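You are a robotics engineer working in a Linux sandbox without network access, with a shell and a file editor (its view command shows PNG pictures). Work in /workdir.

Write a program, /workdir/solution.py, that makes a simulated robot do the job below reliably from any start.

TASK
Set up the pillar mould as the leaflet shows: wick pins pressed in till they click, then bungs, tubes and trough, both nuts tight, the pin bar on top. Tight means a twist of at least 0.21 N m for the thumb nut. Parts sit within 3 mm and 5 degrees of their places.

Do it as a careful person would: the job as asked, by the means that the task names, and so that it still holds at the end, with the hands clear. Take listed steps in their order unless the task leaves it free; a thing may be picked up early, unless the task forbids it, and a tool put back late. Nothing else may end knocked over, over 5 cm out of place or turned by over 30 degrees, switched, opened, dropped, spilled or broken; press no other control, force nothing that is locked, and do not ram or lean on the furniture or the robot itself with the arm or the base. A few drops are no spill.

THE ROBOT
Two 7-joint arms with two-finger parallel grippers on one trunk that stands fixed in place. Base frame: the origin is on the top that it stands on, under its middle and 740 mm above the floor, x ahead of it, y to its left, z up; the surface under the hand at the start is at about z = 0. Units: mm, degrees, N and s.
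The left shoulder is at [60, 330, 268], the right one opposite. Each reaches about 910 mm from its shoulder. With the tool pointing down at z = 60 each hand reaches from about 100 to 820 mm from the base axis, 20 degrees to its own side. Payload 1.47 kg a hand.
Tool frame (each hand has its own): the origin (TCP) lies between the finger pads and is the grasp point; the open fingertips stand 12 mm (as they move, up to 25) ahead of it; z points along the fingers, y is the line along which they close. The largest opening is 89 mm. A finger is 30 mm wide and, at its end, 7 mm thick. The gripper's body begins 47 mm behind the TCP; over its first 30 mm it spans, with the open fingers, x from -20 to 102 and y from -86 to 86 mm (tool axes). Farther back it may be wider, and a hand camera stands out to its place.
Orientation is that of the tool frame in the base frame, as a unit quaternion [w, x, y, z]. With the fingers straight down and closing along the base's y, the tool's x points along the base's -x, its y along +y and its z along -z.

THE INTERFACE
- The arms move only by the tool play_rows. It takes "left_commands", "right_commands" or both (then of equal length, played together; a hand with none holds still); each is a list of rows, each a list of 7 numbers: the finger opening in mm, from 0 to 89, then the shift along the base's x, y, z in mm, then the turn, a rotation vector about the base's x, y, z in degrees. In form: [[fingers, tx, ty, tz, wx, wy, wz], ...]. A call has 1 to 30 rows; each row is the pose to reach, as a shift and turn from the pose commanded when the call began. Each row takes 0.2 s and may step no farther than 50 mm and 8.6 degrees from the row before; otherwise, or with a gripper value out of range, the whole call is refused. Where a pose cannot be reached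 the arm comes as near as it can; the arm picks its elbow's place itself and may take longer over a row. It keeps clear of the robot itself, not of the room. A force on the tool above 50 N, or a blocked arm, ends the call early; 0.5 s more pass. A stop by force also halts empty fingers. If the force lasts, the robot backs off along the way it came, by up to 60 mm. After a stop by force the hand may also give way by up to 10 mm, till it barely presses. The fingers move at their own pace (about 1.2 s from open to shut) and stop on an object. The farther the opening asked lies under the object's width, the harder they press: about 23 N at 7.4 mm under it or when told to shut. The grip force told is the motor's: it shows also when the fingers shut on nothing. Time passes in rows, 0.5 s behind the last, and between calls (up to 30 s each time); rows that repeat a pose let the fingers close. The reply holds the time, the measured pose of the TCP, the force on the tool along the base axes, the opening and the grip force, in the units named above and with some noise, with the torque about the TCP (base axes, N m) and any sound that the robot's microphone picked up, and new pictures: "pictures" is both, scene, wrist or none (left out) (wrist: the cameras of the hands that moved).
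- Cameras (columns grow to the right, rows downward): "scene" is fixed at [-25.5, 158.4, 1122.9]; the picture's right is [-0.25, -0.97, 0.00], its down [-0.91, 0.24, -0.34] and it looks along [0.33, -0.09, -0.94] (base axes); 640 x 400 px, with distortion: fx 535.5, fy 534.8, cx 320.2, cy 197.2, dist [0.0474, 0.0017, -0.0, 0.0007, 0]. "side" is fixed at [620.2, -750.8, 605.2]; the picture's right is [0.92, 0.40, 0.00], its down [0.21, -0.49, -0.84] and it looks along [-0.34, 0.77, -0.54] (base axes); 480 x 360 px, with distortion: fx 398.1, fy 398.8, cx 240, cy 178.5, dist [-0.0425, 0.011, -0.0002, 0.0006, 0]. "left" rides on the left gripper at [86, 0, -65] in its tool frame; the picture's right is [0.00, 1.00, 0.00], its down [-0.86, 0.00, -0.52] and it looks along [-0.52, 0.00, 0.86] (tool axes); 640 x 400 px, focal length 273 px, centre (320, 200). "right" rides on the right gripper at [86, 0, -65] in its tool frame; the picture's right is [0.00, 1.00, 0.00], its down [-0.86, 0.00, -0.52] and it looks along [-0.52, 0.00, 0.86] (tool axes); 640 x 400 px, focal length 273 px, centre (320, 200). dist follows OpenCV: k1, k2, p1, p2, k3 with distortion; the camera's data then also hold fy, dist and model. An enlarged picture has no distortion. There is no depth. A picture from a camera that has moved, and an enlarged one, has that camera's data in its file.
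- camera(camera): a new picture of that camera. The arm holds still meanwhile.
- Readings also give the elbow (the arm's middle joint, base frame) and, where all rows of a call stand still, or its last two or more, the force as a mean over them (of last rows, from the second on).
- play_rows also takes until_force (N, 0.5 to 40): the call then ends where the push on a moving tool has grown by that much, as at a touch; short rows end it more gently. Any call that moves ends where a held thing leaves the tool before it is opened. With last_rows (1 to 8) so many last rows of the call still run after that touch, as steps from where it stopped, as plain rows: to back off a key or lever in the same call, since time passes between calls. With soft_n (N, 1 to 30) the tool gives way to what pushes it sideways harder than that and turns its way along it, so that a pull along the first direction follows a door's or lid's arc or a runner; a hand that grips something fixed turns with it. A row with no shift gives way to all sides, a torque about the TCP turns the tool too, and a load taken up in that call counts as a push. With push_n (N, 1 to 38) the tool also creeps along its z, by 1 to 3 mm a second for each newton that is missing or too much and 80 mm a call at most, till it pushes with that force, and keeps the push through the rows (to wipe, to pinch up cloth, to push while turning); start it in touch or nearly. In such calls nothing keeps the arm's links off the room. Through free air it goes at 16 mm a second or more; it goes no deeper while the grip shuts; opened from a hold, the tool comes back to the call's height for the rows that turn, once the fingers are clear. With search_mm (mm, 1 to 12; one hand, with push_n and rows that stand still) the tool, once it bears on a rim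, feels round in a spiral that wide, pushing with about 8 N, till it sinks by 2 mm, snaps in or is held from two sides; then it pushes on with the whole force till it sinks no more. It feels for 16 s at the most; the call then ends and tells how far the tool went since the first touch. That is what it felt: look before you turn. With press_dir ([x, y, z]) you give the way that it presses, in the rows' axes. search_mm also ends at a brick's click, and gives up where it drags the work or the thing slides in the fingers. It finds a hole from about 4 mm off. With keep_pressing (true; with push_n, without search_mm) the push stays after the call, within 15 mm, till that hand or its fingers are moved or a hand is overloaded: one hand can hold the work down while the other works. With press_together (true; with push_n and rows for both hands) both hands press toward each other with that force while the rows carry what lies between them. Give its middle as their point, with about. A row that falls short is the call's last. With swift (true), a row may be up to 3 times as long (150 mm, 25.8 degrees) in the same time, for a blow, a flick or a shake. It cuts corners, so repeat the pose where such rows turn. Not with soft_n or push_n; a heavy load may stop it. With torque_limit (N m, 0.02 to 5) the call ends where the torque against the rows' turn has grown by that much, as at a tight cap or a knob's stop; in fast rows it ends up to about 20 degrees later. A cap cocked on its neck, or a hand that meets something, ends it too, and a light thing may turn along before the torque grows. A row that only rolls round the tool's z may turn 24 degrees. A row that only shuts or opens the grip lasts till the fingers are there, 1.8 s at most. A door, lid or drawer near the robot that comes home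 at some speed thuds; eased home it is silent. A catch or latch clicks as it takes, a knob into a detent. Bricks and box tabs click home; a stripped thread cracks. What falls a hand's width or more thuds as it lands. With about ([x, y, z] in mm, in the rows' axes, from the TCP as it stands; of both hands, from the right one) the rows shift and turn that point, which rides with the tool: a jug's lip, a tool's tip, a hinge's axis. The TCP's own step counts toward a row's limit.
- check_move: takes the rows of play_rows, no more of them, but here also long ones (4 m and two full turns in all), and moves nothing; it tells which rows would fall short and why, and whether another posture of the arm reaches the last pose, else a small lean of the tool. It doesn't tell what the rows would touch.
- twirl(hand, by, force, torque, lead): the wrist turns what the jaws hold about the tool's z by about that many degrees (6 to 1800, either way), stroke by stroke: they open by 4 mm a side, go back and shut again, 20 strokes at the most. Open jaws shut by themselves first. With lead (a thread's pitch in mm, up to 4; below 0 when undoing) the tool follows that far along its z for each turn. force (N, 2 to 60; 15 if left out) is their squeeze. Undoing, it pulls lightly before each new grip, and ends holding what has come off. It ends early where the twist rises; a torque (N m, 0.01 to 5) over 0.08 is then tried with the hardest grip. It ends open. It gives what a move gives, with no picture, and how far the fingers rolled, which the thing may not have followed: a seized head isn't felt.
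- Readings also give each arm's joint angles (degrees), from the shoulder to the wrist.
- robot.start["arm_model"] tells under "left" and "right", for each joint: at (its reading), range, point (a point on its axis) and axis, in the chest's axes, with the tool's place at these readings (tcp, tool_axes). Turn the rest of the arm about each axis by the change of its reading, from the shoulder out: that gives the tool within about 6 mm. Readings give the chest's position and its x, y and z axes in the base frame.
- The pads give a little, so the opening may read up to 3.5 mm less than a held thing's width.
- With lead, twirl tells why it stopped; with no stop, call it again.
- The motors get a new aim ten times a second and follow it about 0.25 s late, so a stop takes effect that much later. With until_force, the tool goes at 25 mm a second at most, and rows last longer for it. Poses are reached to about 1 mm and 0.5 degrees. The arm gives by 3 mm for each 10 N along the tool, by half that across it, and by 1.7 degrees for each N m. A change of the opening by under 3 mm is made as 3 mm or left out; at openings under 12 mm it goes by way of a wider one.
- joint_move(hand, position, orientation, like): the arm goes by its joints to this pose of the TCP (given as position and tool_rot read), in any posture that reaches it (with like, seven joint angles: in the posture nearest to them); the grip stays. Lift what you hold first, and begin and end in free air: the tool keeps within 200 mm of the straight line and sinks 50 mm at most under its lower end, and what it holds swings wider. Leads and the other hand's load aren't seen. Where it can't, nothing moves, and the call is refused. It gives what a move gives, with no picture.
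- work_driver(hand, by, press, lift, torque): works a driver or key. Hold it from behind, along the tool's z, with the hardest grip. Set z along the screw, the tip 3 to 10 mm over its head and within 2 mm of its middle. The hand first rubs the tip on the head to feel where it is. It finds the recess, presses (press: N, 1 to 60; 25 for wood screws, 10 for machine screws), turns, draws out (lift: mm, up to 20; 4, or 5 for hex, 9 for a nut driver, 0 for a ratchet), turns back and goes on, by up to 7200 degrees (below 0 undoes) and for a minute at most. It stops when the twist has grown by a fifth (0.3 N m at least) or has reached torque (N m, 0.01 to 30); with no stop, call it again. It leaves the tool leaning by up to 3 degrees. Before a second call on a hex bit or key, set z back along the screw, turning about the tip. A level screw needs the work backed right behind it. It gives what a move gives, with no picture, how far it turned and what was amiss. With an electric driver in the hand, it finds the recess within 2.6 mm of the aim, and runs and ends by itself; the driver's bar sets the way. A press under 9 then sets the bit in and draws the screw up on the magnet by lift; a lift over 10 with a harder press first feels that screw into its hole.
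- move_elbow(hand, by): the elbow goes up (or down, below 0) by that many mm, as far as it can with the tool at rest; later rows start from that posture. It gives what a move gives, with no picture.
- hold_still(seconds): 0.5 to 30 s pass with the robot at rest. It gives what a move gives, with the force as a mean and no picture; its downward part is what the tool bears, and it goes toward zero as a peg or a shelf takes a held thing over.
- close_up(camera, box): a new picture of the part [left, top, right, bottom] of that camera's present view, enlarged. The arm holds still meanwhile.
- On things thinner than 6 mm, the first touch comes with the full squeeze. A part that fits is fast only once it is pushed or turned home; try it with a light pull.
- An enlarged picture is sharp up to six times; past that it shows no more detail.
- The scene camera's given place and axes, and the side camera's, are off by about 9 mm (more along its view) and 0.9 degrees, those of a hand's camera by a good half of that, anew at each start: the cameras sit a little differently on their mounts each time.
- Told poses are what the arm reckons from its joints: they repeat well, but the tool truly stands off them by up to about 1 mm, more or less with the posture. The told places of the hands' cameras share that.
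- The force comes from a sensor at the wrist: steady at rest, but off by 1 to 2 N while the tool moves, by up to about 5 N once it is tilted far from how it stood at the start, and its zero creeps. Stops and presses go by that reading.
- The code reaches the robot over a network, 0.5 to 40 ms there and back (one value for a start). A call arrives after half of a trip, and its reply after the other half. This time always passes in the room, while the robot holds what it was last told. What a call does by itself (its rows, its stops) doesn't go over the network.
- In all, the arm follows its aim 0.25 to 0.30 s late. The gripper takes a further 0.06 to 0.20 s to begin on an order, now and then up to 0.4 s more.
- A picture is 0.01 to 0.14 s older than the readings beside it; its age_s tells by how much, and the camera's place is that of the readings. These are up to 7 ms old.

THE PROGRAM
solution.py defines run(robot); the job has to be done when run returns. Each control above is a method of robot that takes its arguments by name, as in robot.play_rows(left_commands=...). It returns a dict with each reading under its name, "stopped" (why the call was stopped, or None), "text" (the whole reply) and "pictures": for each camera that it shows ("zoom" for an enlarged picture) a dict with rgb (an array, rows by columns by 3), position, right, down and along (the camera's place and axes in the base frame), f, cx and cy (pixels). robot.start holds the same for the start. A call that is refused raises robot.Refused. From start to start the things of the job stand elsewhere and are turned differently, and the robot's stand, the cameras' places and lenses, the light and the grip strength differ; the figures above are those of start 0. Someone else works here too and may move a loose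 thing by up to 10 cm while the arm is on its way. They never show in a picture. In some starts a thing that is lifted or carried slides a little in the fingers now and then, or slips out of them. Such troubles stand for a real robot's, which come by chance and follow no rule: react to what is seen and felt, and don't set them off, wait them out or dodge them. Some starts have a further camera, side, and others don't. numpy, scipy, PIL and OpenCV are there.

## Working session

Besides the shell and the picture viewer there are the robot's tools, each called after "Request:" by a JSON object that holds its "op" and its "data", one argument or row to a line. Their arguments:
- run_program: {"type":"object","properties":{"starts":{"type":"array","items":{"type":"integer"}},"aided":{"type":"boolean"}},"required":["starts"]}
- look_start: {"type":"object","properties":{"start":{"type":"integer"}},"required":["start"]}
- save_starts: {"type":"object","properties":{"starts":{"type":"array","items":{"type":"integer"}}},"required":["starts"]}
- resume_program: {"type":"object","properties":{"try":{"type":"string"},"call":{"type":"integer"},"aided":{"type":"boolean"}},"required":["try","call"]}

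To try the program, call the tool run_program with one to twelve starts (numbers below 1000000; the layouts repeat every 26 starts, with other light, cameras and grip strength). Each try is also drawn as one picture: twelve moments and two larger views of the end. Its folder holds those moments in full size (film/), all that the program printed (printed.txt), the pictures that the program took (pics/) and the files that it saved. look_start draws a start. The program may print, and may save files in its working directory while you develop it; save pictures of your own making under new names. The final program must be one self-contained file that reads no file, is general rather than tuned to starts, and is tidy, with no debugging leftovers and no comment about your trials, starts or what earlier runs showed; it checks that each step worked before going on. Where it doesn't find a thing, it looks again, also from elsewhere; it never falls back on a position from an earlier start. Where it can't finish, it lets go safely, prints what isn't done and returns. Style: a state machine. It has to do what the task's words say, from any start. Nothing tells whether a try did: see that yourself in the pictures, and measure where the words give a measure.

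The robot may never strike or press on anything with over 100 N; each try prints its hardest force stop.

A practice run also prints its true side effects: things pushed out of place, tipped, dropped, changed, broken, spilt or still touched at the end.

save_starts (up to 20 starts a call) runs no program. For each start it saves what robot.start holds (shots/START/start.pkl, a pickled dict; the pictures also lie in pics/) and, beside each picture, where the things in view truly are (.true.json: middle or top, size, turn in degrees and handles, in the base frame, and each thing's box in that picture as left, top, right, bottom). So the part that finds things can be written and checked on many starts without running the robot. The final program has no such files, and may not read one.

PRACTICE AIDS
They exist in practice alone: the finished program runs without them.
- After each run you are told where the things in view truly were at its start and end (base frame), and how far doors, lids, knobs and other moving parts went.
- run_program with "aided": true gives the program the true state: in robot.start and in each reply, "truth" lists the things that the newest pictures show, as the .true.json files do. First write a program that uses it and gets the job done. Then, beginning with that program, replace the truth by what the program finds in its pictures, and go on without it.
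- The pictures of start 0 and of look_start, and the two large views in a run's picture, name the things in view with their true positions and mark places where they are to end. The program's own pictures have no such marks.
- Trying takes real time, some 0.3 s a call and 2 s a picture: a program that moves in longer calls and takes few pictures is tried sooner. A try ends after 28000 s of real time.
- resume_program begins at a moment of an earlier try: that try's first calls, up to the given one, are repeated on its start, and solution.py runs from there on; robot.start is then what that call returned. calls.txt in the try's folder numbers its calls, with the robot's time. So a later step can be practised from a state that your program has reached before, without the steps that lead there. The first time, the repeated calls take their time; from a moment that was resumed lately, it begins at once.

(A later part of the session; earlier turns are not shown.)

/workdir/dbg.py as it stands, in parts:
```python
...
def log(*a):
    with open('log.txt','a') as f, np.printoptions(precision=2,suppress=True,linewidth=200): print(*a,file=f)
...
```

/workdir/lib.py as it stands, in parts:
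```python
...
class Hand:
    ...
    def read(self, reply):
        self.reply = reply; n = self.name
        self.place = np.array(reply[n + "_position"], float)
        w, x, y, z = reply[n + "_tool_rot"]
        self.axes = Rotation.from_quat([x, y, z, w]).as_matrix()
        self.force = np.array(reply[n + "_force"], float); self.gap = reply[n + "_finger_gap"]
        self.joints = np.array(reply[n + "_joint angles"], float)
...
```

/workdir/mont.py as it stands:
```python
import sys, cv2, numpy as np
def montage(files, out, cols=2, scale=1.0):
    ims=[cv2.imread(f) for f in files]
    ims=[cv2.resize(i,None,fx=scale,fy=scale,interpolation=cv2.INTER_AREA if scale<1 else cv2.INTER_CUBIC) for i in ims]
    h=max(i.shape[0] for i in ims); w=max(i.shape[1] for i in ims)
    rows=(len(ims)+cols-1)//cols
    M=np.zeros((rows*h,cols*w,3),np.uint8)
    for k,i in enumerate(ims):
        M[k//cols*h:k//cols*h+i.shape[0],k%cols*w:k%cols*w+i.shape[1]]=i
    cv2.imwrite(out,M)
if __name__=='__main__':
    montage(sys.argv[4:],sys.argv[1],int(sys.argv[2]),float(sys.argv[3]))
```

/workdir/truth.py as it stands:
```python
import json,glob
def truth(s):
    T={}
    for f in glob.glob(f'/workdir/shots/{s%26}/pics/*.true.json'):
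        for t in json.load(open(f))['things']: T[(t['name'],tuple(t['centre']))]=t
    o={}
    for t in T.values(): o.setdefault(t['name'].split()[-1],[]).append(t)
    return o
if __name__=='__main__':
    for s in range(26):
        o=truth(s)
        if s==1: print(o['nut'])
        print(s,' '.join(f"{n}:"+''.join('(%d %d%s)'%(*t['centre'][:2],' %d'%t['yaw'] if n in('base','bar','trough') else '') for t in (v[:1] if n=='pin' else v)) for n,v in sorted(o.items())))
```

```bash
cd /workdir && cut -c1-420 runs/020_start3/log.txt
```

```text
jm [ 250.   -659.09  380.  ] dt 3.6 miss [-0.3   0.59 -0.4 ] [-0.27 -0.24 -0.  ] dq [ 1. -0. -1.  0. -0. -0.  0.] q [-60. -18.  -0. 110.   0.  88.   0.] None
jm [440. 330. 380.] dt 7.3 miss [0.3 0.  0. ] [0. 0. 0.] dq [ 1. -0. -1.  0. -0. -0.  0.] q [ -0. -18.  -0. 110.  -0.  88.  -0.] None
jm [ 248.11 -186.83  300.  ] dt 2.8 miss [1.69 0.33 0.8 ] [0.  0.  0.2] dq [-2.  0.  3. -0. -1.  0.  0.] q [70. 14. -0. 87. -0. 78. -0.] None
jm [252.84 559.81 300.  ] dt 3.8 miss [0.96 0.69 0.6 ] [-0.02 -0.26 -0.26] dq [ 0.  0. -0. -0.  0. -0. -0.] q [-50. -35.   0. 137.  -0.  79.  70.] None
jm [272.13 542.13 300.  ] dt 1.7 miss [-0.53  0.57  0.3 ] [ 0.04 -0.16  0.16] dq [ 0. -0. -0.  0. -0.  0.  0.] q [-45. -35.   0. 137.   0.  79.  75.] None
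jm [245.89 565.46 330.  ] dt 4.1 miss [0.31 0.14 0.1 ] [0.04 0.11 0.01] dq [ 0. -0. -0.  0. -0. -0.  0.] q [ 21. -13. -61. 106. 168. -80. 105.] None
jm [135. 425. 270.] dt 2.3 miss [-1.   0.3  0.1] [ 0.2  -0.16 -0.27] dq [ 0. -1. -0.  0. -0. -0. -0.] q [-13. -45. -17. 146. 168. -79.  29.] None
0 {'stopped': None, 'text': "left hand would fall short: row 1 (row 1: the arm would meet the robot's body; short by 226.0 mm and 0.0 degrees; no clear posture reaches the last pose from here)", 'left hand would fall short': "row 1 (row 1: the arm would meet the robot's body; short by 226.0 mm and 0.0 degrees; no clear posture reaches the last pose from here)"}
jm [135. 425. 270.] dt 1.9 miss [ 0.2  0.3 -0.1] [ 0.06  0.09 -0.11] dq [-2.  0.  1.  0.  1.  0. -2.] q [-13. -45. -17. 146. 168. -79.  89.] None
60 {'stopped': None, 'text': "left hand would fall short: row 1 (row 1: the arm would meet the robot's body; short by 224.0 mm and 0.0 degrees; no clear posture reaches the last pose from here; it does with the tool turned by [-14.0, -6.0, 0.0] degrees about the base axes)", 'left hand would fall short': "row 1 (row 1: the arm would meet the robot's body; short by 224.0 mm and 0.0 degrees; no clear posture reaches th
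refused [135. 425. 270.] 1 it found no way there; nothing moved
jm [135. 425. 270.] dt 5.4 miss [-0.3  0.4  0.2] [-0.05  0.1   0.24] dq [ 4. -1. -2.  0. -1. -1.  3.] q [ -13.  -46.  -17.  146.  168.  -79. -150.] None
180 {'stopped': None, 'text': "left hand would fall short: row 1 (row 1: the arm would meet the robot's body; short by 189.0 mm and 0.0 degrees; no clear posture reaches the last pose from here; it does with the tool turned by [-15.0, -2.0, 0.0] degrees about the base axes)", 'left hand would fall short': "row 1 (row 1: the arm would meet the robot's body; short by 189.0 mm and 0.0 degrees; no clear posture reaches t
jm [135. 425. 270.] dt 1.9 miss [-0.7  0.5 -0.2] [-0.06 -0.09 -0.11] dq [ 2. -1. -1.  0. -1. -0.  1.] q [-13. -46. -17. 146. 168. -79. -90.] None
240 {'stopped': None, 'text': "left hand would fall short: row 1 (row 1: the arm would meet the robot's body; short by 223.0 mm and 0.0 degrees; no clear posture reaches the last pose from here; it does with the tool turned by [-6.0, 14.0, 0.0] degrees about the base axes)", 'left hand would fall short': "row 1 (row 1: the arm would meet the robot's body; short by 223.0 mm and 0.0 degrees; no clear posture reaches th
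refused [135. 425. 270.] 1 it found no way there; nothing moved
jm [330. 200. 300.] dt 5.0 miss [-0.4 -0.4 -0.1] [0.   0.   0.16] dq [-5.  2.  4. -0.  2.  0. -2.] q [ 97. -13. -61. 111. 168. -75. 130.] None
jm [245.89 565.46 330.  ] dt 6.3 miss [-0.59  0.54  0.4 ] [-0.04 -0.11  0.01] dq [-1. -0.  1.  0.  1.  0. -1.] q [-52. -35.  -0. 131.  -0.  84. -90.] None
jm [245.89 565.46 330.  ] dt 5.2 miss [-0.09  0.64  0.1 ] [ 0.11 -0.04  0.12] dq [-0. -0.  0.  0.  0.  0. -0.] q [-125.  -13.   61.  106. -168.  -80.   75.] None
jm [135. 425. 270.] dt 2.8 miss [-0.1  0.   0.4] [-0.1  -0.05 -0.01] dq [ 3.  1. -1. -0. -1.  0.  2.] q [ -90.  -45.   17.  146. -168.  -79.  -29.] None
0 {'stopped': None, 'text': "left hand would fall short: row 1 (row 1: the arm would meet the robot's body; short by 220.0 mm and 0.0 degrees; no clear posture reaches the last pose from here)", 'left hand would fall short': "row 1 (row 1: the arm would meet the robot's body; short by 220.0 mm and 0.0 degrees; no clear posture reaches the last pose from here)"}
refused [135. 425. 270.] -1 it found no way there; nothing moved
refused [135. 425. 270.] -1 it found no way there; nothing moved
jm [135. 425. 270.] dt 4.2 miss [-0.1 -0.1  0.2] [ 0.15 -0.05  0.09] dq [-1. -1.  0.  0.  0. -0. -1.] q [ -91.  -46.   17.  146. -168.  -79.  151.] None
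180 {'stopped': None, 'text': "left hand would fall short: row 1 (row 1: the arm would meet the robot's body; short by 174.0 mm and 0.0 degrees; no clear posture reaches the last pose from here; it does with the tool turned by [-15.0, -2.0, 0.0] degrees about the base axes)", 'left hand would fall short': "row 1 (row 1: the arm would meet the robot's body; short by 174.0 mm and 0.0 degrees; no clear posture reaches t
jm [135. 425. 270.] dt 6.5 miss [-0.1  0.4 -0.1] [-0.03 -0.25  0.21] dq [ 6.  1. -3. -0. -2.  1.  5.] q [ -90.  -45.   16.  146. -168.  -79. -149.] None
240 {'stopped': None, 'text': "left hand would fall short: row 1 (row 1: the arm would meet the robot's body; short by 207.0 mm and 0.0 degrees; no clear posture reaches the last pose from here; it does with the tool turned by [-6.0, 14.0, 0.0] degrees about the base axes)", 'left hand would fall short': "row 1 (row 1: the arm would meet the robot's body; short by 207.0 mm and 0.0 degrees; no clear posture reaches th
refused [135. 425. 270.] -1 it found no way there; nothing moved
jm [330. 200. 300.] dt 5.6 miss [-0.4  0.4 -0.4] [-0.08  0.08  0.08] dq [-1. -1.  0.  0.  1. -0. -1.] q [ -46.  -13.   61.  111. -168.  -75.  101.] None
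jm [245.89 565.46 330.  ] dt 8.5 miss [-0.39 -0.06  0.3 ] [0.   0.   0.22] dq [-2. -0.  1.  0.  1.  0. -1.] q [-52. -35.  -0. 131.  -0.  84. -90.] None
jm [135. 425. 270.] dt 2.5 miss [-0.5 -0.1 -0.2] [-0.07  0.06 -0.04] dq [ 1. -0. -1.  0. -1.  0.  1.] q [-52. -56.   0. 150.   0. 106.   0.] None
lean 20 every row is in reach
jm [135. 425. 270.] dt 1.0 miss [-0.4  0.2  0.7] [ 0.11 -0.21  0.07] dq [ 1. -0. -1.  0. -0.  0.  0.] q [-52. -45.   0. 146.   0. 109.   0.] None
lean 30 every row is in reach
jm [304.26 621.1  380.  ] dt 1.6 miss [0.44 0.6  0.4 ] [0.1  0.05 0.05] dq [ 2.  0. -1. -0. -0.  0.  0.] q [-50. -18.   0. 110.  -0.  88.   0.] None
refused [ 73. 240. 234.] 0 it found no way there; nothing moved
refused [ 80.4  188.77 227.19] 0 it found no way there; nothing moved
jm [ 87.3  141.03 207.21] dt 82.7 miss [-0.5  -0.13  0.19] [-0.19  0.18  0.14] dq [-3.  0.  3. -0.  2.  1. -2.] q [ 86. -13.   0. 146.  19.  18. 152.] None
R [ 73. 240.  34.] 30 every row is in reach
refused [107. 254. 234.] 0 it found no way there; nothing moved
refused [134.23 209.97 227.19] 0 it found no way there; nothing moved
jm [159.6  168.95 207.21] dt 1.8 miss [0.2  0.45 0.09] [ 0.07  0.1  -0.  ] dq [ 1. -0. -1.  0.  0. -0. -0.] q [ 72.  -2.  -0. 130.  38.  38. 103.] None
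R [107. 254.  34.] 30 every row is in reach
refused [  8. 244. 234.] 0 it found no way there; nothing moved
jm [-18.78 199.7  227.19] dt 5.4 miss [-0.72  0.1  -0.59] [-0.16  0.    0.07] dq [-3.  0.  4. -0. -0.  0.  0.] q [ 102.    5.    0.  115.  -13.   50. -129.] None
R [  8. 244.  34.] 15 right hand would fall short: row 1 (row 1: the arm would meet the robot's body; short by 10.0 mm and 0.0 degrees; no clear posture reaches the last pose from here; it does with the tool turned by [14.0, 3.0, 3.0] degrees about the base axes)
refused [-43.74 158.43 207.21] 0 it found no way there; nothing moved
```

```bash
cd /workdir && python mont.py m.png 5 0.48 runs/019_start{2,4}/c_*.png runs/019_start13/c_left*.png runs/019_start9/c_right*.png
```

```text
(no output)
```

View /workdir/m.png

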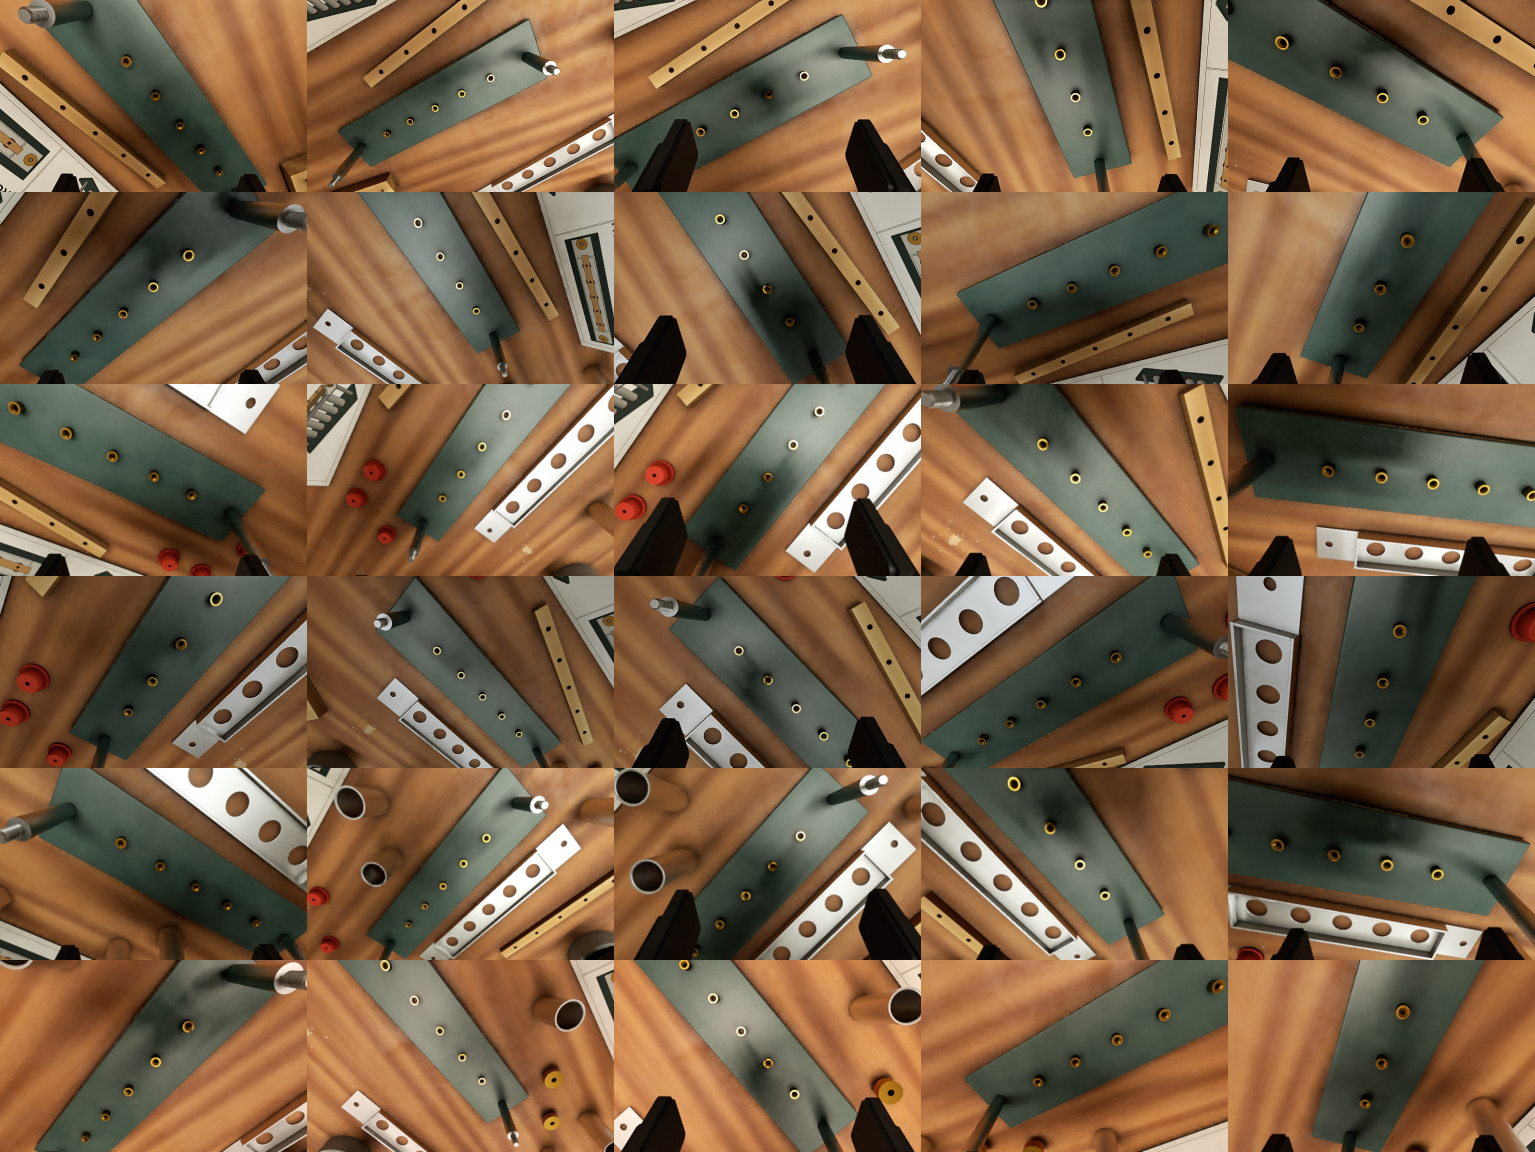

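```bash
mkdir -p /workdir/src && cd /workdir && cat > src/a_geometry.py <<'E'
"""Sets up the pillar mould: pins, bungs, tubes, trough, nuts and pin bar, in that order.

Both hand cameras are calibrated on the mould's sockets, the table is surveyed, and a state
machine then fetches each part, fits it and checks it. Lengths are in mm, angles in degrees.
"""
import re
from dataclasses import dataclass, field

import cv2
import numpy as np
from scipy.ndimage import maximum_filter
from scipy.optimize import least_squares
from scipy.spatial.transform import Rotation

UP = np.array([0.0, 0.0, 1.0])
TOOL_DOWN = np.diag([-1.0, 1.0, -1.0])
CAMERA_AT = np.array([86.0, 0.0, -65.0])
CAMERA_AXES = np.array([[0.0, 1.0, 0.0], [-0.8561, 0.0, -0.5168], [-0.5168, 0.0, 0.8561]])
SOCKETS = np.array([-100.0, -50.0, 0.0, 50.0, 100.0])
STUDS = np.array([-160.0, 160.0])
SOCKET_TOP, PIN_TOP, STUD_TOP = 22.0, 147.5, 126.0


# ---------------------------------------------------------------- geometry

def turn(vector):
    return Rotation.from_rotvec(vector, degrees=True).as_matrix()


def turn_of(matrix):
    return Rotation.from_matrix(matrix).as_rotvec(degrees=True)


def heading(degrees):
    angle = np.radians(degrees)
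    return np.stack([np.cos(angle), np.sin(angle), np.zeros_like(angle)], -1)


def bearing(vector):
    return float(np.degrees(np.arctan2(vector[1], vector[0])))


def wrap(degrees, period=360.0):
    return (degrees + period / 2) % period - period / 2


def at(point, z):
    return np.array([point[0], point[1], z], float)


def apart(a, b):
    return float(np.hypot(a[0] - b[0], a[1] - b[1]))


def attitude(yaw, lean=0.0):
    """Fingers down, the camera looking toward yaw; a lean tips the fingers that way too."""
    return turn([0, 0, yaw]) @ turn([0, -lean, 0]) @ TOOL_DOWN


def finger_reach(gap):
    """How far the fingertips stand ahead of the TCP."""
    return float(np.interp(gap, [0, 12, 26, 40, 60, 75, 89], [24.4, 25.3, 25.1, 24.0, 20.9, 17.0, 12.0]))


E
cat > src/b_view.py <<'E'
# ---------------------------------------------------------------- pictures

class View:
    """A hand camera's picture, placed in the base frame by way of the camera's mount."""

    def __init__(self, picture, tcp, mount):
        self.rgb = picture["rgb"].astype(np.float32)
        self.f, self.centre = picture["f"], np.array([picture["cx"], picture["cy"]])
        told = np.array([picture["right"], picture["down"], picture["along"]]).T @ CAMERA_AXES
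        self.tool, self.tcp = Rotation.from_matrix(told).as_matrix(), np.array(tcp, float)
        self.set_mount(mount)

    def set_mount(self, mount):
        self.place = self.tcp + self.tool @ (CAMERA_AT + mount[:3])
        self.axes = turn(mount[3:]) @ CAMERA_AXES @ self.tool.T

    def project(self, points):
        seen = (np.asarray(points, float) - self.place) @ self.axes.T
        return self.centre + self.f * seen[..., :2] / np.maximum(seen[..., 2:], 1e-3)

    def shows(self, points, margin=0.0):
        pixels = self.project(points)
        return ((pixels > margin) & (pixels < np.array(self.rgb.shape[1::-1]) - margin)).all(-1)

    def grain(self, point):
        """The size of a pixel at this point."""
        return float((point - self.place) @ self.axes[2] / self.f)

    def at_height(self, point, z):
        """Where the line of sight to this point passes the height z."""
        return self.place + (point - self.place) * (z - self.place[2]) / (point[2] - self.place[2])

    def sample(self, points):
        pixels = (self.project(points) - 0.5).astype(np.float32)
        return cv2.remap(self.rgb, pixels[..., 0], pixels[..., 1], cv2.INTER_LINEAR, borderMode=cv2.BORDER_REPLICATE)

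    def plan(self, centre, half, step, yaw=0.0):
        """The picture laid flat on the level square round centre: its colours and their places."""
        along, across = (np.arange(-h, h + step / 2, step) for h in np.broadcast_to(half, 2))
        places = centre + along[:, None, None] * heading(yaw) + across[None, :, None] * heading(yaw + 90)
        return self.sample(places), places


def ring_map(plan, radius):
    """From -1 to 1: how steadily the plan darkens outward on a circle of this radius (in cells)."""
    smooth = cv2.GaussianBlur(plan, (0, 0), 0.8)
    down, right = cv2.Sobel(smooth, cv2.CV_32F, 0, 1), cv2.Sobel(smooth, cv2.CV_32F, 1, 0)
    size = np.hypot(down, right)
    size += np.percentile(size, 80) + 1e-6
    rows, columns = np.mgrid[-int(radius + 3):int(radius + 4), -int(radius + 3):int(radius + 4)]
    rows, columns = rows - rows.mean(), columns - columns.mean()
    distance = np.hypot(rows, columns) + 1e-9
    weight = np.exp(-0.5 * ((distance - radius) / 0.8) ** 2)
    weight /= weight.sum() * distance
    return -(cv2.filter2D(down / size, -1, weight * rows) + cv2.filter2D(right / size, -1, weight * columns))


def best_place(score, places):
    cell = np.unravel_index(score.argmax(), score.shape)
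    return places[cell].copy(), float(score[cell])


def fit_circle(view, shade, centre, radius, reach, normal=None):
    """Fits a level circle to the edge where shade(colours) falls outward.

    Gives its centre, its radius and the share of its rim that was found.
    """
    centre, spokes = np.array(centre, float), heading(np.arange(0, 360, 4.0))
    pixel = max(view.grain(centre), 0.1)
    slope, index = np.c_[spokes[:, :2], np.ones(len(spokes))], np.arange(len(spokes))
    for width in (max(reach, 2.5 * pixel), max(reach / 2, 2.5 * pixel), 2.5 * pixel):
        steps = np.arange(-width - 2 * pixel, width + 2 * pixel, pixel / 2)
        profile = shade(view.sample(centre + spokes[:, None] * (radius + steps)[None, :, None]))
        fall = cv2.GaussianBlur(-np.gradient(profile, axis=1), (9, 1), 1.5)
        peak = fall[:, 3:-3].argmax(1) + 3
        before, top, after = (fall[index, peak + k] for k in (-1, 0, 1))
        edge = steps[peak] + np.clip((before - after) / np.minimum(2 * (before - 2 * top + after), -1e-9), -1, 1) * pixel / 2
        weight = np.ones(len(edge))
        for _ in range(10):
            change = np.linalg.lstsq(slope * weight[:, None], edge * weight, rcond=None)[0]
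            miss = edge - slope @ change
            weight = (1 + (miss / max(0.3 * pixel, np.median(np.abs(miss)))) ** 2) ** -0.75
        centre[:2] += change[:2]
        radius += change[2]
    return centre, radius, float(np.mean((np.abs(miss) < max(0.8 * pixel, 0.02 * radius)) & (top > 0)))


def red(colours):
    return colours[..., 0].copy()


def find_sockets(view, base, slack):
    """The sockets that this picture shows, as pairs of their place along the base and their pixel."""
    found, maps = [], []
    shown = [along for along in SOCKETS if view.shows(base.point(along, SOCKET_TOP), 40)]
    for along in shown:
        colours, places = view.plan(base.point(along, SOCKET_TOP), slack + 8, 0.4)
        maps.append((ring_map(red(colours), 5.3 / 0.4), places))
    if not maps:
        return found
    together = sum(maximum_filter(score, 11) for score, _ in maps)
    near = cv2.dilate((together >= together.max() - 1e-6).astype(np.uint8), np.ones((15, 15), np.uint8))
    for along, (score, places) in zip(shown, maps):
        centre, strength = best_place(score * near, places)
        if strength > 0.35 and view.shows(centre, 25):
            centre, radius, share = fit_circle(view, red, centre, 5.3, 1.0)
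            if share > 0.7 and 4.8 < radius < 6.0:
                found.append((along, view.project(centre)))
    return found


@dataclass
class Pose:
    """Where something long lies on the table."""
    centre: np.ndarray
    yaw: float = 0.0

    def point(self, along, z, across=0.0):
        return at(self.centre + along * heading(self.yaw) + across * heading(self.yaw + 90), z)


def adjust(sightings, base, mount):
    """The camera's mount and the base's pose that fit the sightings of sockets best, and the misfit."""
    def misses(x):
        pose, out = Pose(at(x[6:8], 0), x[8]), []
        for view, found in sightings:
            view.set_mount(x[:6])
            for along, pixel in found:
                point = pose.point(along, SOCKET_TOP)
                out.append((view.project(point) - pixel) * view.grain(point))
        return np.r_[np.ravel(out), x[:3] / 100, x[3:6] / 5]

    fit = least_squares(misses, np.r_[mount, base.centre[:2], base.yaw], loss="soft_l1", f_scale=0.3)
    return fit.x[:6], Pose(at(fit.x[6:8], 0), fit.x[8]), float(np.percentile(np.abs(misses(fit.x)[:-6]), 80))


E
cat > dv.py <<'E'
import pickle,glob,sys,time
for f in sorted(glob.glob('/workdir/src/[a-z]_*.py')): exec(compile(open(f).read(),f,'exec'))
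from truth import truth
np.set_printoptions(precision=2,suppress=True,linewidth=170)
def ld(f,mount=None):
    v=View.__new__(View); v.__dict__=pickle.load(open(f,'rb'))
    if isinstance(v.rgb,bytes): v.rgb=cv2.imdecode(np.frombuffer(v.rgb,'u1'),1)[...,::-1]
    v.rgb=np.ascontiguousarray(v.rgb,'f4')
    if mount is not None: v.set_mount(mount)
    return v
def tile(ims,out,cols,scale=1):
    h=max(i.shape[0] for i in ims); w=max(i.shape[1] for i in ims); rows=(len(ims)+cols-1)//cols
    M=np.zeros((rows*h,cols*w,3),'u1')
    for k,i in enumerate(ims):
        if i.ndim==2: i=np.dstack([i]*3)
        M[k//cols*h:k//cols*h+i.shape[0],k%cols*w:k%cols*w+i.shape[1]]=np.clip(i,0,255)
    cv2.imwrite(out,cv2.resize(M[...,::-1],None,fx=scale,fy=scale,interpolation=cv2.INTER_AREA if scale<1 else cv2.INTER_CUBIC))
E
cat > t4.py <<'E'
from dv import *
M={}
for s in (1,2,3,4,9,13):
    t=truth(s)['base'][0]; base=Pose(at(t['centre'],0)+[6,-6,0],t['yaw']+181.5)
    for n in('left','right'):
        t0=time.time(); V=[ld(f) for f in sorted(glob.glob(f'runs/019_start{s}/c_{n}*.pkl'))]
        S=[(v,find_sockets(v,base,22)) for v in V]; m,b,e=adjust(S,base,np.zeros(6))
        S2=[(v,find_sockets(v,b,2)) for v in V]; m,b,e=adjust(S2,b,m)
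        print(s,n,[len(x[1]) for x in S],[len(x[1]) for x in S2],m,b.centre[:2]-t['centre'][:2],round(b.yaw,2),round(e,2),round(time.time()-t0,1)); M[s,n]=m
pickle.dump(M,open('mounts.pkl','wb'))
E
python t4.py
```

```text
1 left [4, 4, 3, 5, 4] [4, 4, 4, 5, 4] [ 5.17 -3.1  -0.55  0.17  0.13 -0.05] [ 0.24 -0.36] 92.02 0.1 0.5
1 right [3, 4, 4, 4, 3] [3, 5, 4, 5, 3] [ 1.36  3.12 -1.63 -0.73 -0.39  0.03] [-1.16 -1.15] 91.64 0.1 0.7
2 left [3, 3, 2, 3, 3] [4, 5, 4, 3, 4] [ 7.69 -2.86 -7.65  0.7  -0.44 -0.05] [0.07 0.17] 92.25 0.19 0.5
2 right [5, 4, 4, 4, 3] [5, 4, 4, 4, 3] [ 2.89 -1.55 -0.36  0.55 -0.75 -0.18] [ 0.45 -1.3 ] 92.6 0.41 0.6
3 left [5, 5, 4, 3, 4] [5, 5, 4, 3, 4] [-3.13 -4.1   0.75  0.48  0.25  0.41] [-0.13  0.42] 90.14 0.15 0.6
3 right [4, 4, 4, 4, 3] [4, 4, 4, 4, 3] [-0.54 -3.8  -6.92 -0.23 -0.16  0.11] [-0.16  0.62] 90.46 0.18 0.6
4 left [4, 4, 4, 4, 4] [4, 4, 4, 5, 4] [-0.88  0.03 -4.14  0.02 -0.05  0.28] [-0.54 -0.24] 89.66 0.22 0.5
4 right [3, 5, 4, 5, 3] [4, 5, 4, 5, 3] [10.11 -1.11  4.93  0.2  -0.28 -0.07] [1.59 0.63] 90.28 0.3 0.6
9 left [5, 5, 4, 4, 3] [5, 5, 4, 4, 4] [ 1.87 -3.    7.62  0.43 -0.42 -0.37] [0.12 0.1 ] 94.79 0.11 0.6
9 right [5, 3, 3, 4, 3] [4, 4, 4, 4, 3] [ 3.86  0.74  5.07 -0.27  0.39  0.21] [ 0.11 -0.81] 94.46 0.08 0.5
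13 left [5, 3, 4, 3, 4] [5, 2, 4, 3, 4] [ 0.1  -7.14 -3.07 -0.75 -0.15 -0.27] [0.05 1.52] 91.0 0.16 0.6
13 right [5, 1, 3, 4, 3] [5, 0, 3, 4, 3] [-3.34  1.05 -1.4   0.18  0.36 -0.14] [0.53 0.41] 90.77 0.07 0.5
```

```bash
cd /workdir && cat > t4.py <<'E'
from dv import *
M=pickle.load(open('mounts.pkl','rb'))
def feats(c):
    g=np.log(c+8); return np.stack([g[...,0]-g[...,1],g[...,1]-g[...,2],g[...,1]],-1)
ims=[]
for s in (1,2,3,4,9,13):
  T=truth(s); b=T['base'][0]['centre']
  for f in sorted(glob.glob(f'runs/019_start{s}/s_*_[AB].pkl'))[::3]:
    n=f.split('_')[-2]; v=ld(f,M[s,n])
    c,P=v.plan(np.array([280,b[1],0]),(230,560),4); ok=v.shows(P)&(v.project(P)[...,1]<260)
    tb=feats(c[ok]); m=np.median(tb,0)
    print(s,n,'table',m,np.percentile(tb-m,[25,75],axis=0).ravel())
    F=feats(cv2.GaussianBlur(v.rgb,(0,0),0.8))-m
    im=np.dstack([128+F[...,0]*220,128+F[...,1]*220,128+F[...,2]*0]); ims.append(im)
tile(ims[::2],'m.png',3,0.8)
E
python t4.py
```

```text
1 left table [0.35 0.39 4.67] [-0.11 -0.11 -0.21  0.04  0.06  0.14]
1 right table [0.38 0.44 4.7 ] [-0.16 -0.12 -0.19  0.04  0.07  0.18]
2 left table [0.36 0.42 4.75] [-0.07 -0.05 -0.25  0.07  0.08  0.23]
2 right table [0.31 0.37 4.72] [-0.06 -0.07 -0.17  0.05  0.05  0.14]
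3 left table [0.37 0.45 4.6 ] [-0.07 -0.06 -0.26  0.07  0.08  0.24]
3 right table [0.31 0.36 4.7 ] [-0.09 -0.08 -0.18  0.05  0.05  0.15]
4 left table [0.35 0.39 4.79] [-0.08 -0.1  -0.21  0.05  0.05  0.14]
4 right table [0.35 0.41 4.51] [-0.14 -0.09 -0.18  0.05  0.07  0.18]
9 left table [0.34 0.38 4.79] [-0.08 -0.05 -0.33  0.09  0.08  0.18]
9 right table [0.38 0.43 4.81] [-0.08 -0.07 -0.16  0.06  0.06  0.14]
13 left table [0.36 0.43 4.65] [-0.06 -0.08 -0.31  0.07  0.09  0.19]
13 right table [0.36 0.41 4.88] [-0.15 -0.12 -0.19  0.05  0.06  0.15]
```

View /workdir/m.png

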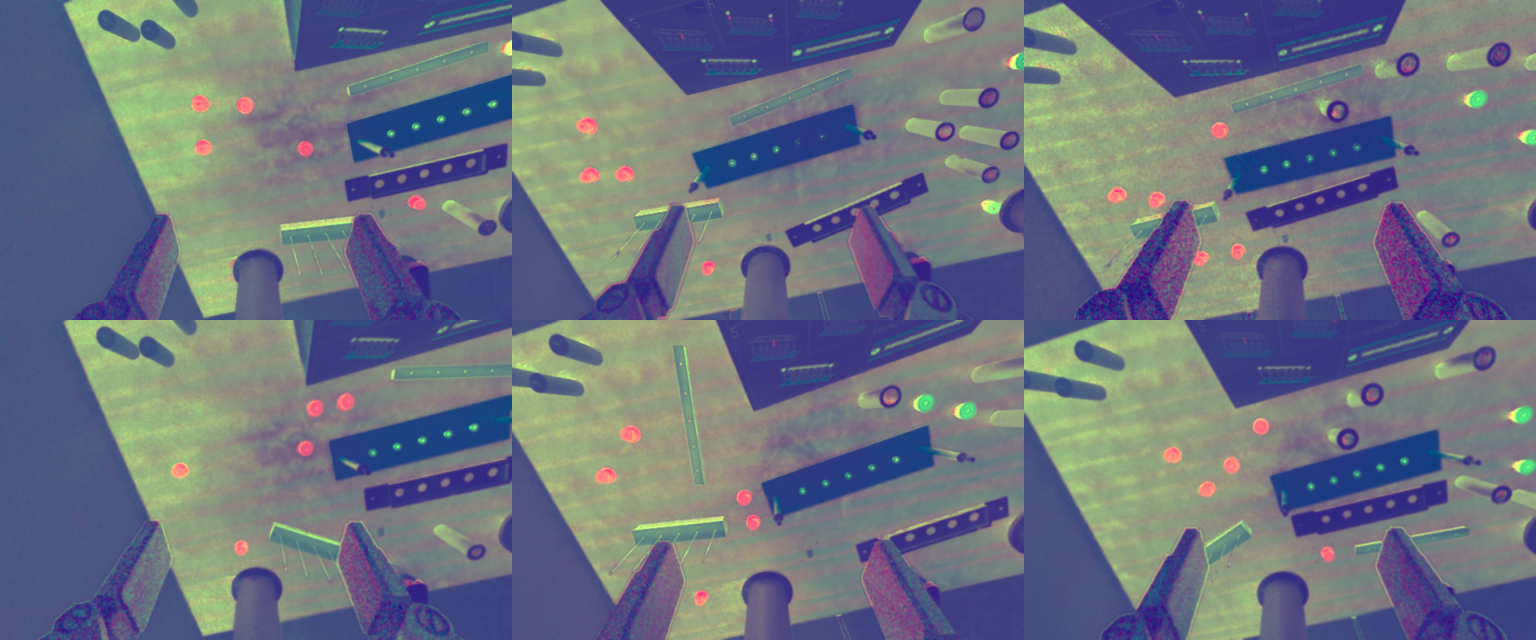

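```bash
cd /workdir && ls runs/00[789]*/*.png runs/01[012]*/*.png | grep -v film | tr '\n' ' '
```

```text
runs/008_start0/bar0.png runs/008_start0/blk0.png runs/008_start0/blk0z.png runs/008_start0/blk1.png runs/008_start0/blk1z.png runs/008_start0/blk2.png runs/008_start0/sock.png runs/008_start0/stud0.png runs/008_start0/stud1.png runs/008_start0/stud2.png runs/008_start0/tr0.png runs/008_start0/tr1.png runs/009_start0/done.png runs/009_start0/hover0.png runs/009_start0/hover1.png runs/009_start0/hover2.png runs/009_start0/hover3.png runs/009_start0/hover4.png runs/009_start0/tip0.png runs/009_start0/tip1.png runs/009_start0/tip2.png runs/009_start0/tip3.png runs/009_start0/tip4.png runs/010_start0/bungdown.png runs/010_start0/bunghover.png runs/010_start0/done.png runs/010_start0/hover0.png runs/011_start0/a.png runs/011_start0/b.png runs/011_start0/c.png runs/012_start0/hover0.png runs/012_start0/hover1.png runs/012_start0/hover2.png runs/012_start0/hover3.png runs/012_start0/hover4.png 
```

```bash
cd /workdir && python mont.py m.png 3 0.8 runs/008_start0/blk{0,0z,1,1z,2}.png runs/012_start0/hover{0,3}.png runs/009_start0/{done,tip2}.png
```

```text
(no output)
```

View /workdir/m.png

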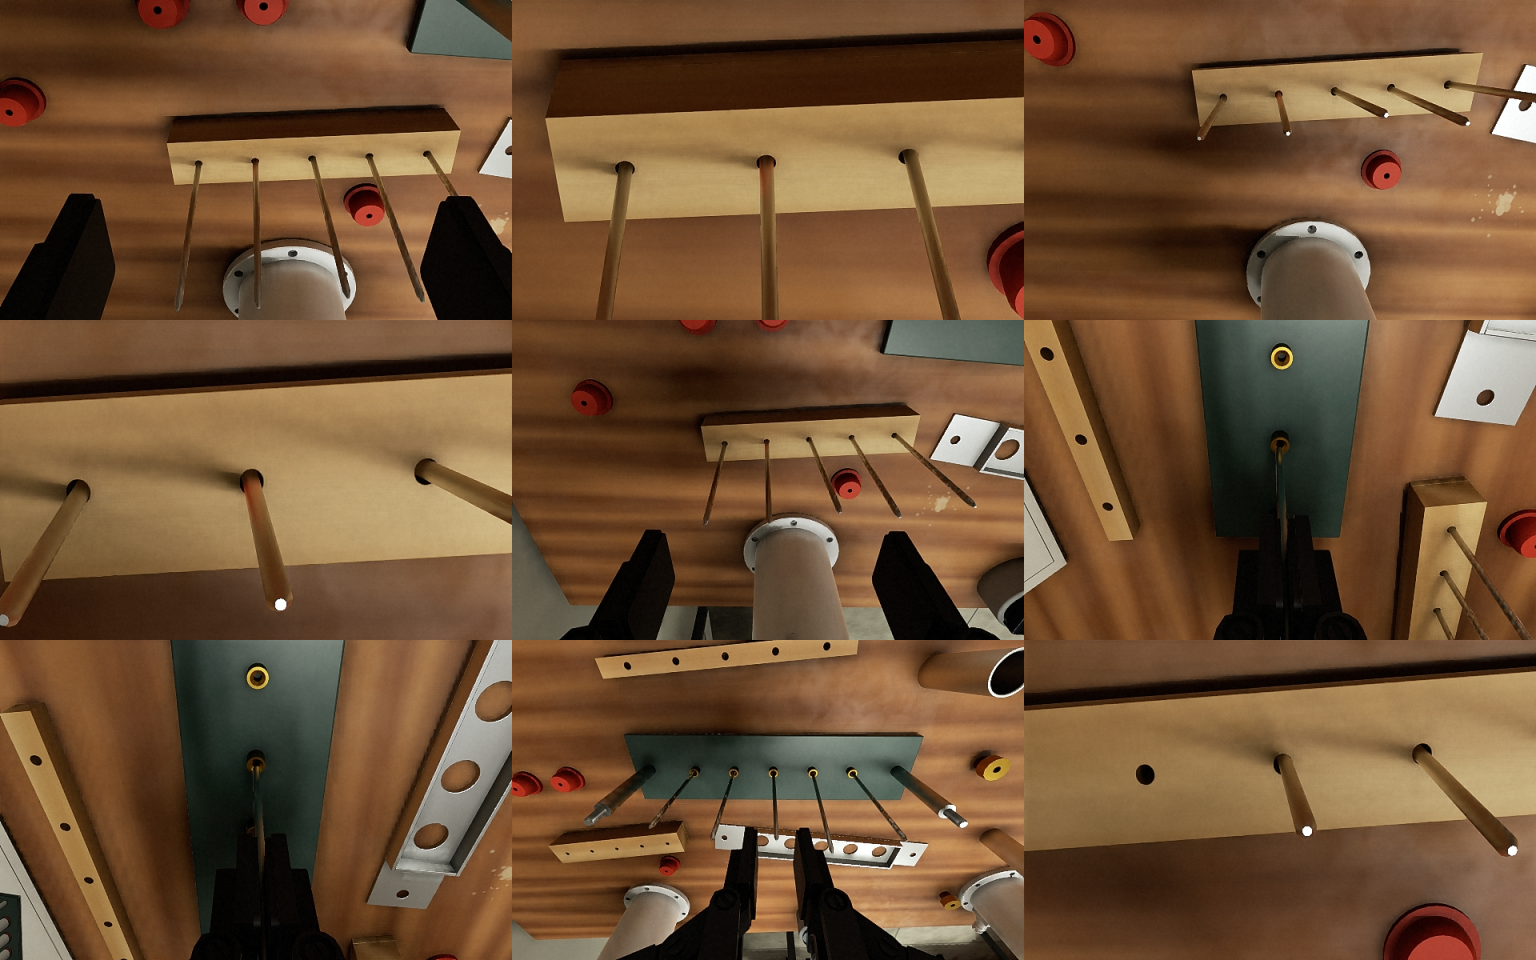

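```bash
cd /workdir && cat > src/c_find.py <<'E'
# ---------------------------------------------------------------- finding things

def tints(colours):
    """Red against green, green against blue, and brightness, as logarithms."""
    logs = np.log(colours + 8)
    return np.stack([logs[..., 0] - logs[..., 1], logs[..., 1] - logs[..., 2], logs[..., 1]], -1)


def wood_tint(view):
    """The tint of the table top, which is what most of the warm pixels show."""
    tint = tints(cv2.blur(view.rgb, (5, 5))[::4, ::4]).reshape(-1, 3)
    warm = tint[(tint[:, 0] > 0.15) & (tint[:, 1] > 0.15) & (tint[:, 2] > 3.7)]
    return np.median(warm if len(warm) > 100 else tint, axis=0)


def qualities(colours, wood):
    """How red, yellow, grey, green and dark these colours are: 0 for the table, about 1 for a part."""
    tint = tints(colours)
    ruddy, golden = tint[..., 0], tint[..., 1]
    hue = golden - ruddy * wood[1] / wood[0]
    return {"red": -hue / 0.6, "tan": hue / 0.16, "brass": (hue - 0.15) / 0.3,
            "grey": (1 - (ruddy + golden) / (wood[0] + wood[1]) - 0.3) / 0.45,
            "green": (0.25 * golden + wood[0] - 0.33 - ruddy) / 0.15, "dark": (wood[2] - tint[..., 2] - 0.3) / 0.6}


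def overhead(views, centre, half, step):
    """Qualities of the level square round centre, as most of the views see them, and their places."""
    layers = {}
    for view in views:
        colours, places = view.plan(centre, half, step)
        unseen = ~view.shows(places) | view.behind_fingers(places)
        for name, layer in qualities(cv2.GaussianBlur(colours, (0, 0), 0.6), view.wood).items():
            layers.setdefault(name, []).append(np.where(unseen, np.inf, np.clip(layer, 0, 1)))
    seen = np.isfinite(layers["red"]).sum(0)
    middle = np.stack([np.maximum(seen - 1, 0) // 2, seen // 2]).clip(0, len(views) - 1)
    maps = {name: np.where(seen > 0, np.take_along_axis(np.sort(stack, 0), middle, 0).mean(0), 0).astype(np.float32)
            for name, stack in layers.items()}
    return maps, places


def band(layer, step, inner, outer):
    """The mean of a layer between two radii round each cell."""
    reach = int(outer / step) + 1
    distance = np.hypot(*np.mgrid[-reach:reach + 1, -reach:reach + 1]) * step
    kernel = np.clip((outer - distance) / step + 0.5, 0, 1) * np.clip((distance - inner) / step + 0.5, 0, 1)
    return cv2.filter2D(layer, -1, kernel / kernel.sum())


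def round_score(kind, maps, step):
    if kind == "bung":
        return band(maps["red"], step, 3, 13) - band(maps["red"], step, 22, 28)
    if kind == "nut":
        return band(maps["brass"], step, 5, 13) - band(maps["brass"], step, 20, 26)
    rim = band(maps["grey"], step, 14, 16) - band(maps["grey"], step, 18, 21)
    hollow = band(maps["dark"], step, -1, 12) - band(maps["dark"], step, 14.5, 16)
    return np.minimum(1.5 * rim, 1.5 * hollow)


def long_score(kind, maps, step, yaw):
    """How well each cell does as the middle of this long thing, lying at this yaw."""
    length, width, quality = OUTLINES[kind]
    reach = int((length / 2 + 25) / step)
    rows, columns = np.mgrid[-reach:reach + 1, -reach:reach + 1] * step
    along = np.abs(rows * heading(yaw)[0] + columns * heading(yaw)[1]) - length / 2
    across = rows * heading(yaw + 90)[0] + columns * heading(yaw + 90)[1]

    def mean(region):
        return cv2.filter2D(maps[quality], -1, region.astype(np.float32) / region.sum())

    inside = mean((along < 0) & (np.abs(across) < width / 2 - 1))
    flanks = [mean((along < 0) & (np.abs(side * across - width / 2 - 10) < 6)) for side in (-1, 1)]
    return inside - np.maximum(*flanks) - 0.2 * mean((np.abs(along - 12) < 10) & (np.abs(across) < width / 2))


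OUTLINES = {"base": (360, 90, "green"), "trough": (350, 52, "grey"), "bar": (260, 18, "tan"), "block": (200, 39, "tan")}
TOPS = {"base": 12.0, "trough": 6.0, "bar": 16.0, "block": 28.0, "bung": 15.0, "tube": 90.0, "nut": 24.0}


def search(kind, views, centre, half):
    """Likely poses of this kind of thing in the square round centre, the likeliest first."""
    step = 3.0 if kind in OUTLINES else 1.5
    maps, places = overhead(views, at(centre, TOPS[kind]), half, step)
    yaws = np.arange(0, 180, 2.5) if kind in OUTLINES else [0.0]
    scores = np.array([long_score(kind, maps, step, yaw) if kind in OUTLINES else round_score(kind, maps, step)
                       for yaw in yaws])
    score, which = scores.max(0), scores.argmax(0)
    peaks = np.argwhere((score == maximum_filter(score, int((120 if kind in OUTLINES else 40) / step))) & (score > 0.15))
    found = [(float(score[i, j]), Pose(at(places[i, j], 0), float(yaws[which[i, j]]))) for i, j in peaks]
    return sorted(found, key=lambda one: -one[0])


E
python - <<'E'
s=open('/workdir/src/b_view.py').read()
s=s.replace('''    def grain(self, point):''','''    def behind_fingers(self, points):
        """Whether the hand's own fingers hide these points."""
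        eye = (self.place - self.tcp) @ self.tool
        sight = (points - self.place) @ self.tool
        hidden = np.zeros(sight.shape[:-1], bool)
        for face in (-16.0, 0.0, 16.0):
            share = (face - eye[0]) / np.minimum(sight[..., 0], -1e-6)
            side = np.abs(eye[1] + share * sight[..., 1]) - self.gap / 2
            back = finger_reach(self.gap) + 2 - eye[2] - share * sight[..., 2]
            hidden |= (share < 1) & (back > 0) & (side > -2) & (side < 10 + 0.6 * back)
        return hidden

    def grain(self, point):''')
s=s.replace('def __init__(self, picture, tcp, mount):\n        self.rgb = picture["rgb"].astype(np.float32)','def __init__(self, picture, tcp, gap, mount):\n        self.rgb, self.gap = picture["rgb"].astype(np.float32), gap')
open('/workdir/src/b_view.py','w').write(s)
E
cat > t4.py <<'E'
from dv import *
M=pickle.load(open('mounts.pkl','rb'))
for s in (1,2,3,4,9,13):
  T=truth(s); b=T['base'][0]['centre']; V=[]
  for f in sorted(glob.glob(f'runs/019_start{s}/s_*.pkl')):
    v=ld(f,M[s,f.split('_')[-2]]); v.gap=89; v.wood=wood_tint(v); V.append(v)
  print(s,np.array([v.wood[:2] for v in V]).ravel())
  for k in TOPS:
    t0=time.time(); F=search(k,V,[280,b[1]],(330,620)); out=[]
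    for sc,p in F[:{'bung':7,'tube':7,'nut':4}.get(k,3)]:
        e=min([apart(p.centre,t['centre']) for t in T.get(k,[])]+[999])
        out.append(f'{sc:.2f}'+(f'[{e:.0f}]' if e<20 else '(%d %d %d)'%(*p.centre[:2],p.yaw)))
    print('  ',k,*out,round(time.time()-t0,1))
  if s in(1,13):
    m,P=overhead(V,at([280,b[1]],16),(330,620),2.5); tile([x[::-1,::-1]*255 for x in m.values()],f'q{s}.png',3)
E
python t4.py
```

```text
1 [0.39 0.45 0.39 0.46 0.38 0.43 0.4  0.5  0.4  0.47 0.4  0.47 0.39 0.47 0.4  0.51 0.39 0.46]
   base 0.96[2] 0.20(-49 -2 0) 0.20(-46 -2 0) 2.4
   trough 0.88[4] 0.65(-14 -746 0) 0.50(610 -746 2) 2.4
   bar 0.91[0] 0.35(88 493 90) 0.29(499 -566 85) 2.2
   block 0.87(142 148 82) 0.49(439 -116 92) 0.37(168 -497 87) 3.0
   bung 0.98[5] 0.97[5] 0.96[4] 0.94[4] 0.93[4] 0.21(392 -378 0) 1.1
   tube 1.44[2] 1.41[2] 1.30[2] 1.27[2] 1.13[3] 0.29(367 -276 0) 0.26(461 -707 0) 1.3
   nut 1.00[1] 0.82[3] 0.40(337 -290 0) 0.30(326 37 0) 1.3
2 [0.4  0.46 0.37 0.43 0.41 0.47 0.42 0.49 0.38 0.47 0.33 0.41 0.34 0.41 0.36 0.46 0.37 0.49 0.33 0.41]
   base 0.93[2] 3.0
   trough 0.87[3] 0.60(346 848 2) 0.55(-49 848 2) 3.0
   bar 0.82[4] 0.42(547 -367 90) 0.41(262 503 90) 2.6
   block 0.89(262 488 85) 0.47(457 143 97) 0.38(87 -148 92) 3.4
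   bung 0.97[2] 0.96[4] 0.93[3] 0.89[6] 0.86[5] 1.4
   tube 1.43[1] 1.42[2] 1.40[1] 1.37[1] 1.29[1] 0.31(-37 543 0) 0.26(38 -23 0) 1.4
   nut 1.00(414 -275 0) 1.00(98 -229 0) 0.48(347 62 0) 0.33(347 393 0) 1.4
3 [0.4  0.49 0.36 0.46 0.41 0.49 0.42 0.52 0.38 0.5  0.34 0.41 0.35 0.41 0.37 0.46 0.38 0.49 0.35 0.43]
   base 0.95[1] 3.0
   trough 0.88[4] 0.28(-38 -336 17) 0.28(-43 333 17) 3.0
   bar 0.88[1] 0.35(550 -420 90) 0.35(262 -138 87) 2.7
   block 0.88(259 534 90) 0.46(469 219 97) 0.37(174 -159 85) 2.8
   bung 0.97[0] 0.95[5] 0.92[3] 0.91[2] 0.89[4] 1.3
   tube 1.40[2] 1.39[2] 1.37[2] 1.24[1] 1.10[2] 0.28(578 -420 0) 0.23(-3 280 0) 1.5
   nut 1.00(263 -246 0) 0.87(367 -136 0) 0.30(302 328 0) 0.30(302 256 0) 1.5
4 [0.39 0.44 0.39 0.46 0.36 0.4  0.4  0.5  0.35 0.44 0.36 0.43 0.34 0.43 0.35 0.48 0.35 0.43]
   base 0.96[2] 2.6
   trough 0.88[0] 0.25(-40 332 162) 0.23(337 -115 80) 2.0
   bar 0.85[4] 0.40(501 -703 90) 0.34(400 -505 90) 1.9
   block 0.66(166 170 57) 0.50(451 -148 77) 0.38(325 -478 90) 2.8
   bung 0.97[1] 0.96[6] 0.95[1] 0.94[2] 0.93[0] 1.3
   tube 1.24[1] 1.16[4] 1.12[2] 1.09[5] 1.06[3] 0.51(243 -712 0) 0.23(338 -250 0) 1.4
   nut 0.94(323 -562 0) 0.46(395 -388 0) 0.40(340 62 0) 0.33(343 -250 0) 1.3
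9 [0.41 0.44 0.36 0.4  0.4  0.42 0.4  0.41 0.38 0.45 0.38 0.45 0.39 0.45 0.39 0.46 0.39 0.5  0.38 0.44]
   base 0.91[1] 2.8
   trough 0.83[3] 0.30(-46 332 162) 0.24(316 77 105) 2.8
   bar 0.78[3] 0.39(547 -535 90) 0.37(190 -121 87) 2.5
   block 0.82(286 467 80) 0.47(535 350 167) 0.33(168 -349 85) 3.4
   bung 0.94[5] 0.94[2] 0.92[6] 0.90[5] 0.88[2] 0.32(-49 570 0) 1.5
   tube 1.40[0] 1.36[1] 1.34[1] 1.31[0] 1.28[1] 0.31(118 3 0) 0.27(314 207 0) 1.6
   nut 1.00(419 -79 0) 0.97(383 -157 0) 0.30(299 243 0) 0.26(326 -77 0) 1.5
13 [0.4  0.49 0.37 0.45 0.4  0.47 0.4  0.48 0.38 0.49 0.38 0.45 0.39 0.45 0.4  0.48 0.41 0.51 0.38 0.45]
   base 0.95[1] 0.16(217 70 90) 0.16(217 73 90) 2.6
   trough 0.86[3] 0.29(-43 331 162) 0.23(-41 -335 162) 2.6
   bar 0.78[3] 0.35(547 -524 90) 0.27(147 -506 90) 2.3
   block 0.72(226 454 110) 0.52(130 28 87) 0.31(246 -326 87) 3.1
   bung 0.97[2] 0.97[1] 0.94[1] 0.94[3] 0.92[2] 1.5
   tube 1.37[0] 1.34[1] 1.33[3] 1.29[1] 1.22[1] 0.30(329 217 0) 0.27(347 253 0) 1.4
   nut 1.00(246 -246 0) 0.99(359 -237 0) 0.38(325 256 0) 0.30(353 217 0) 1.3
```

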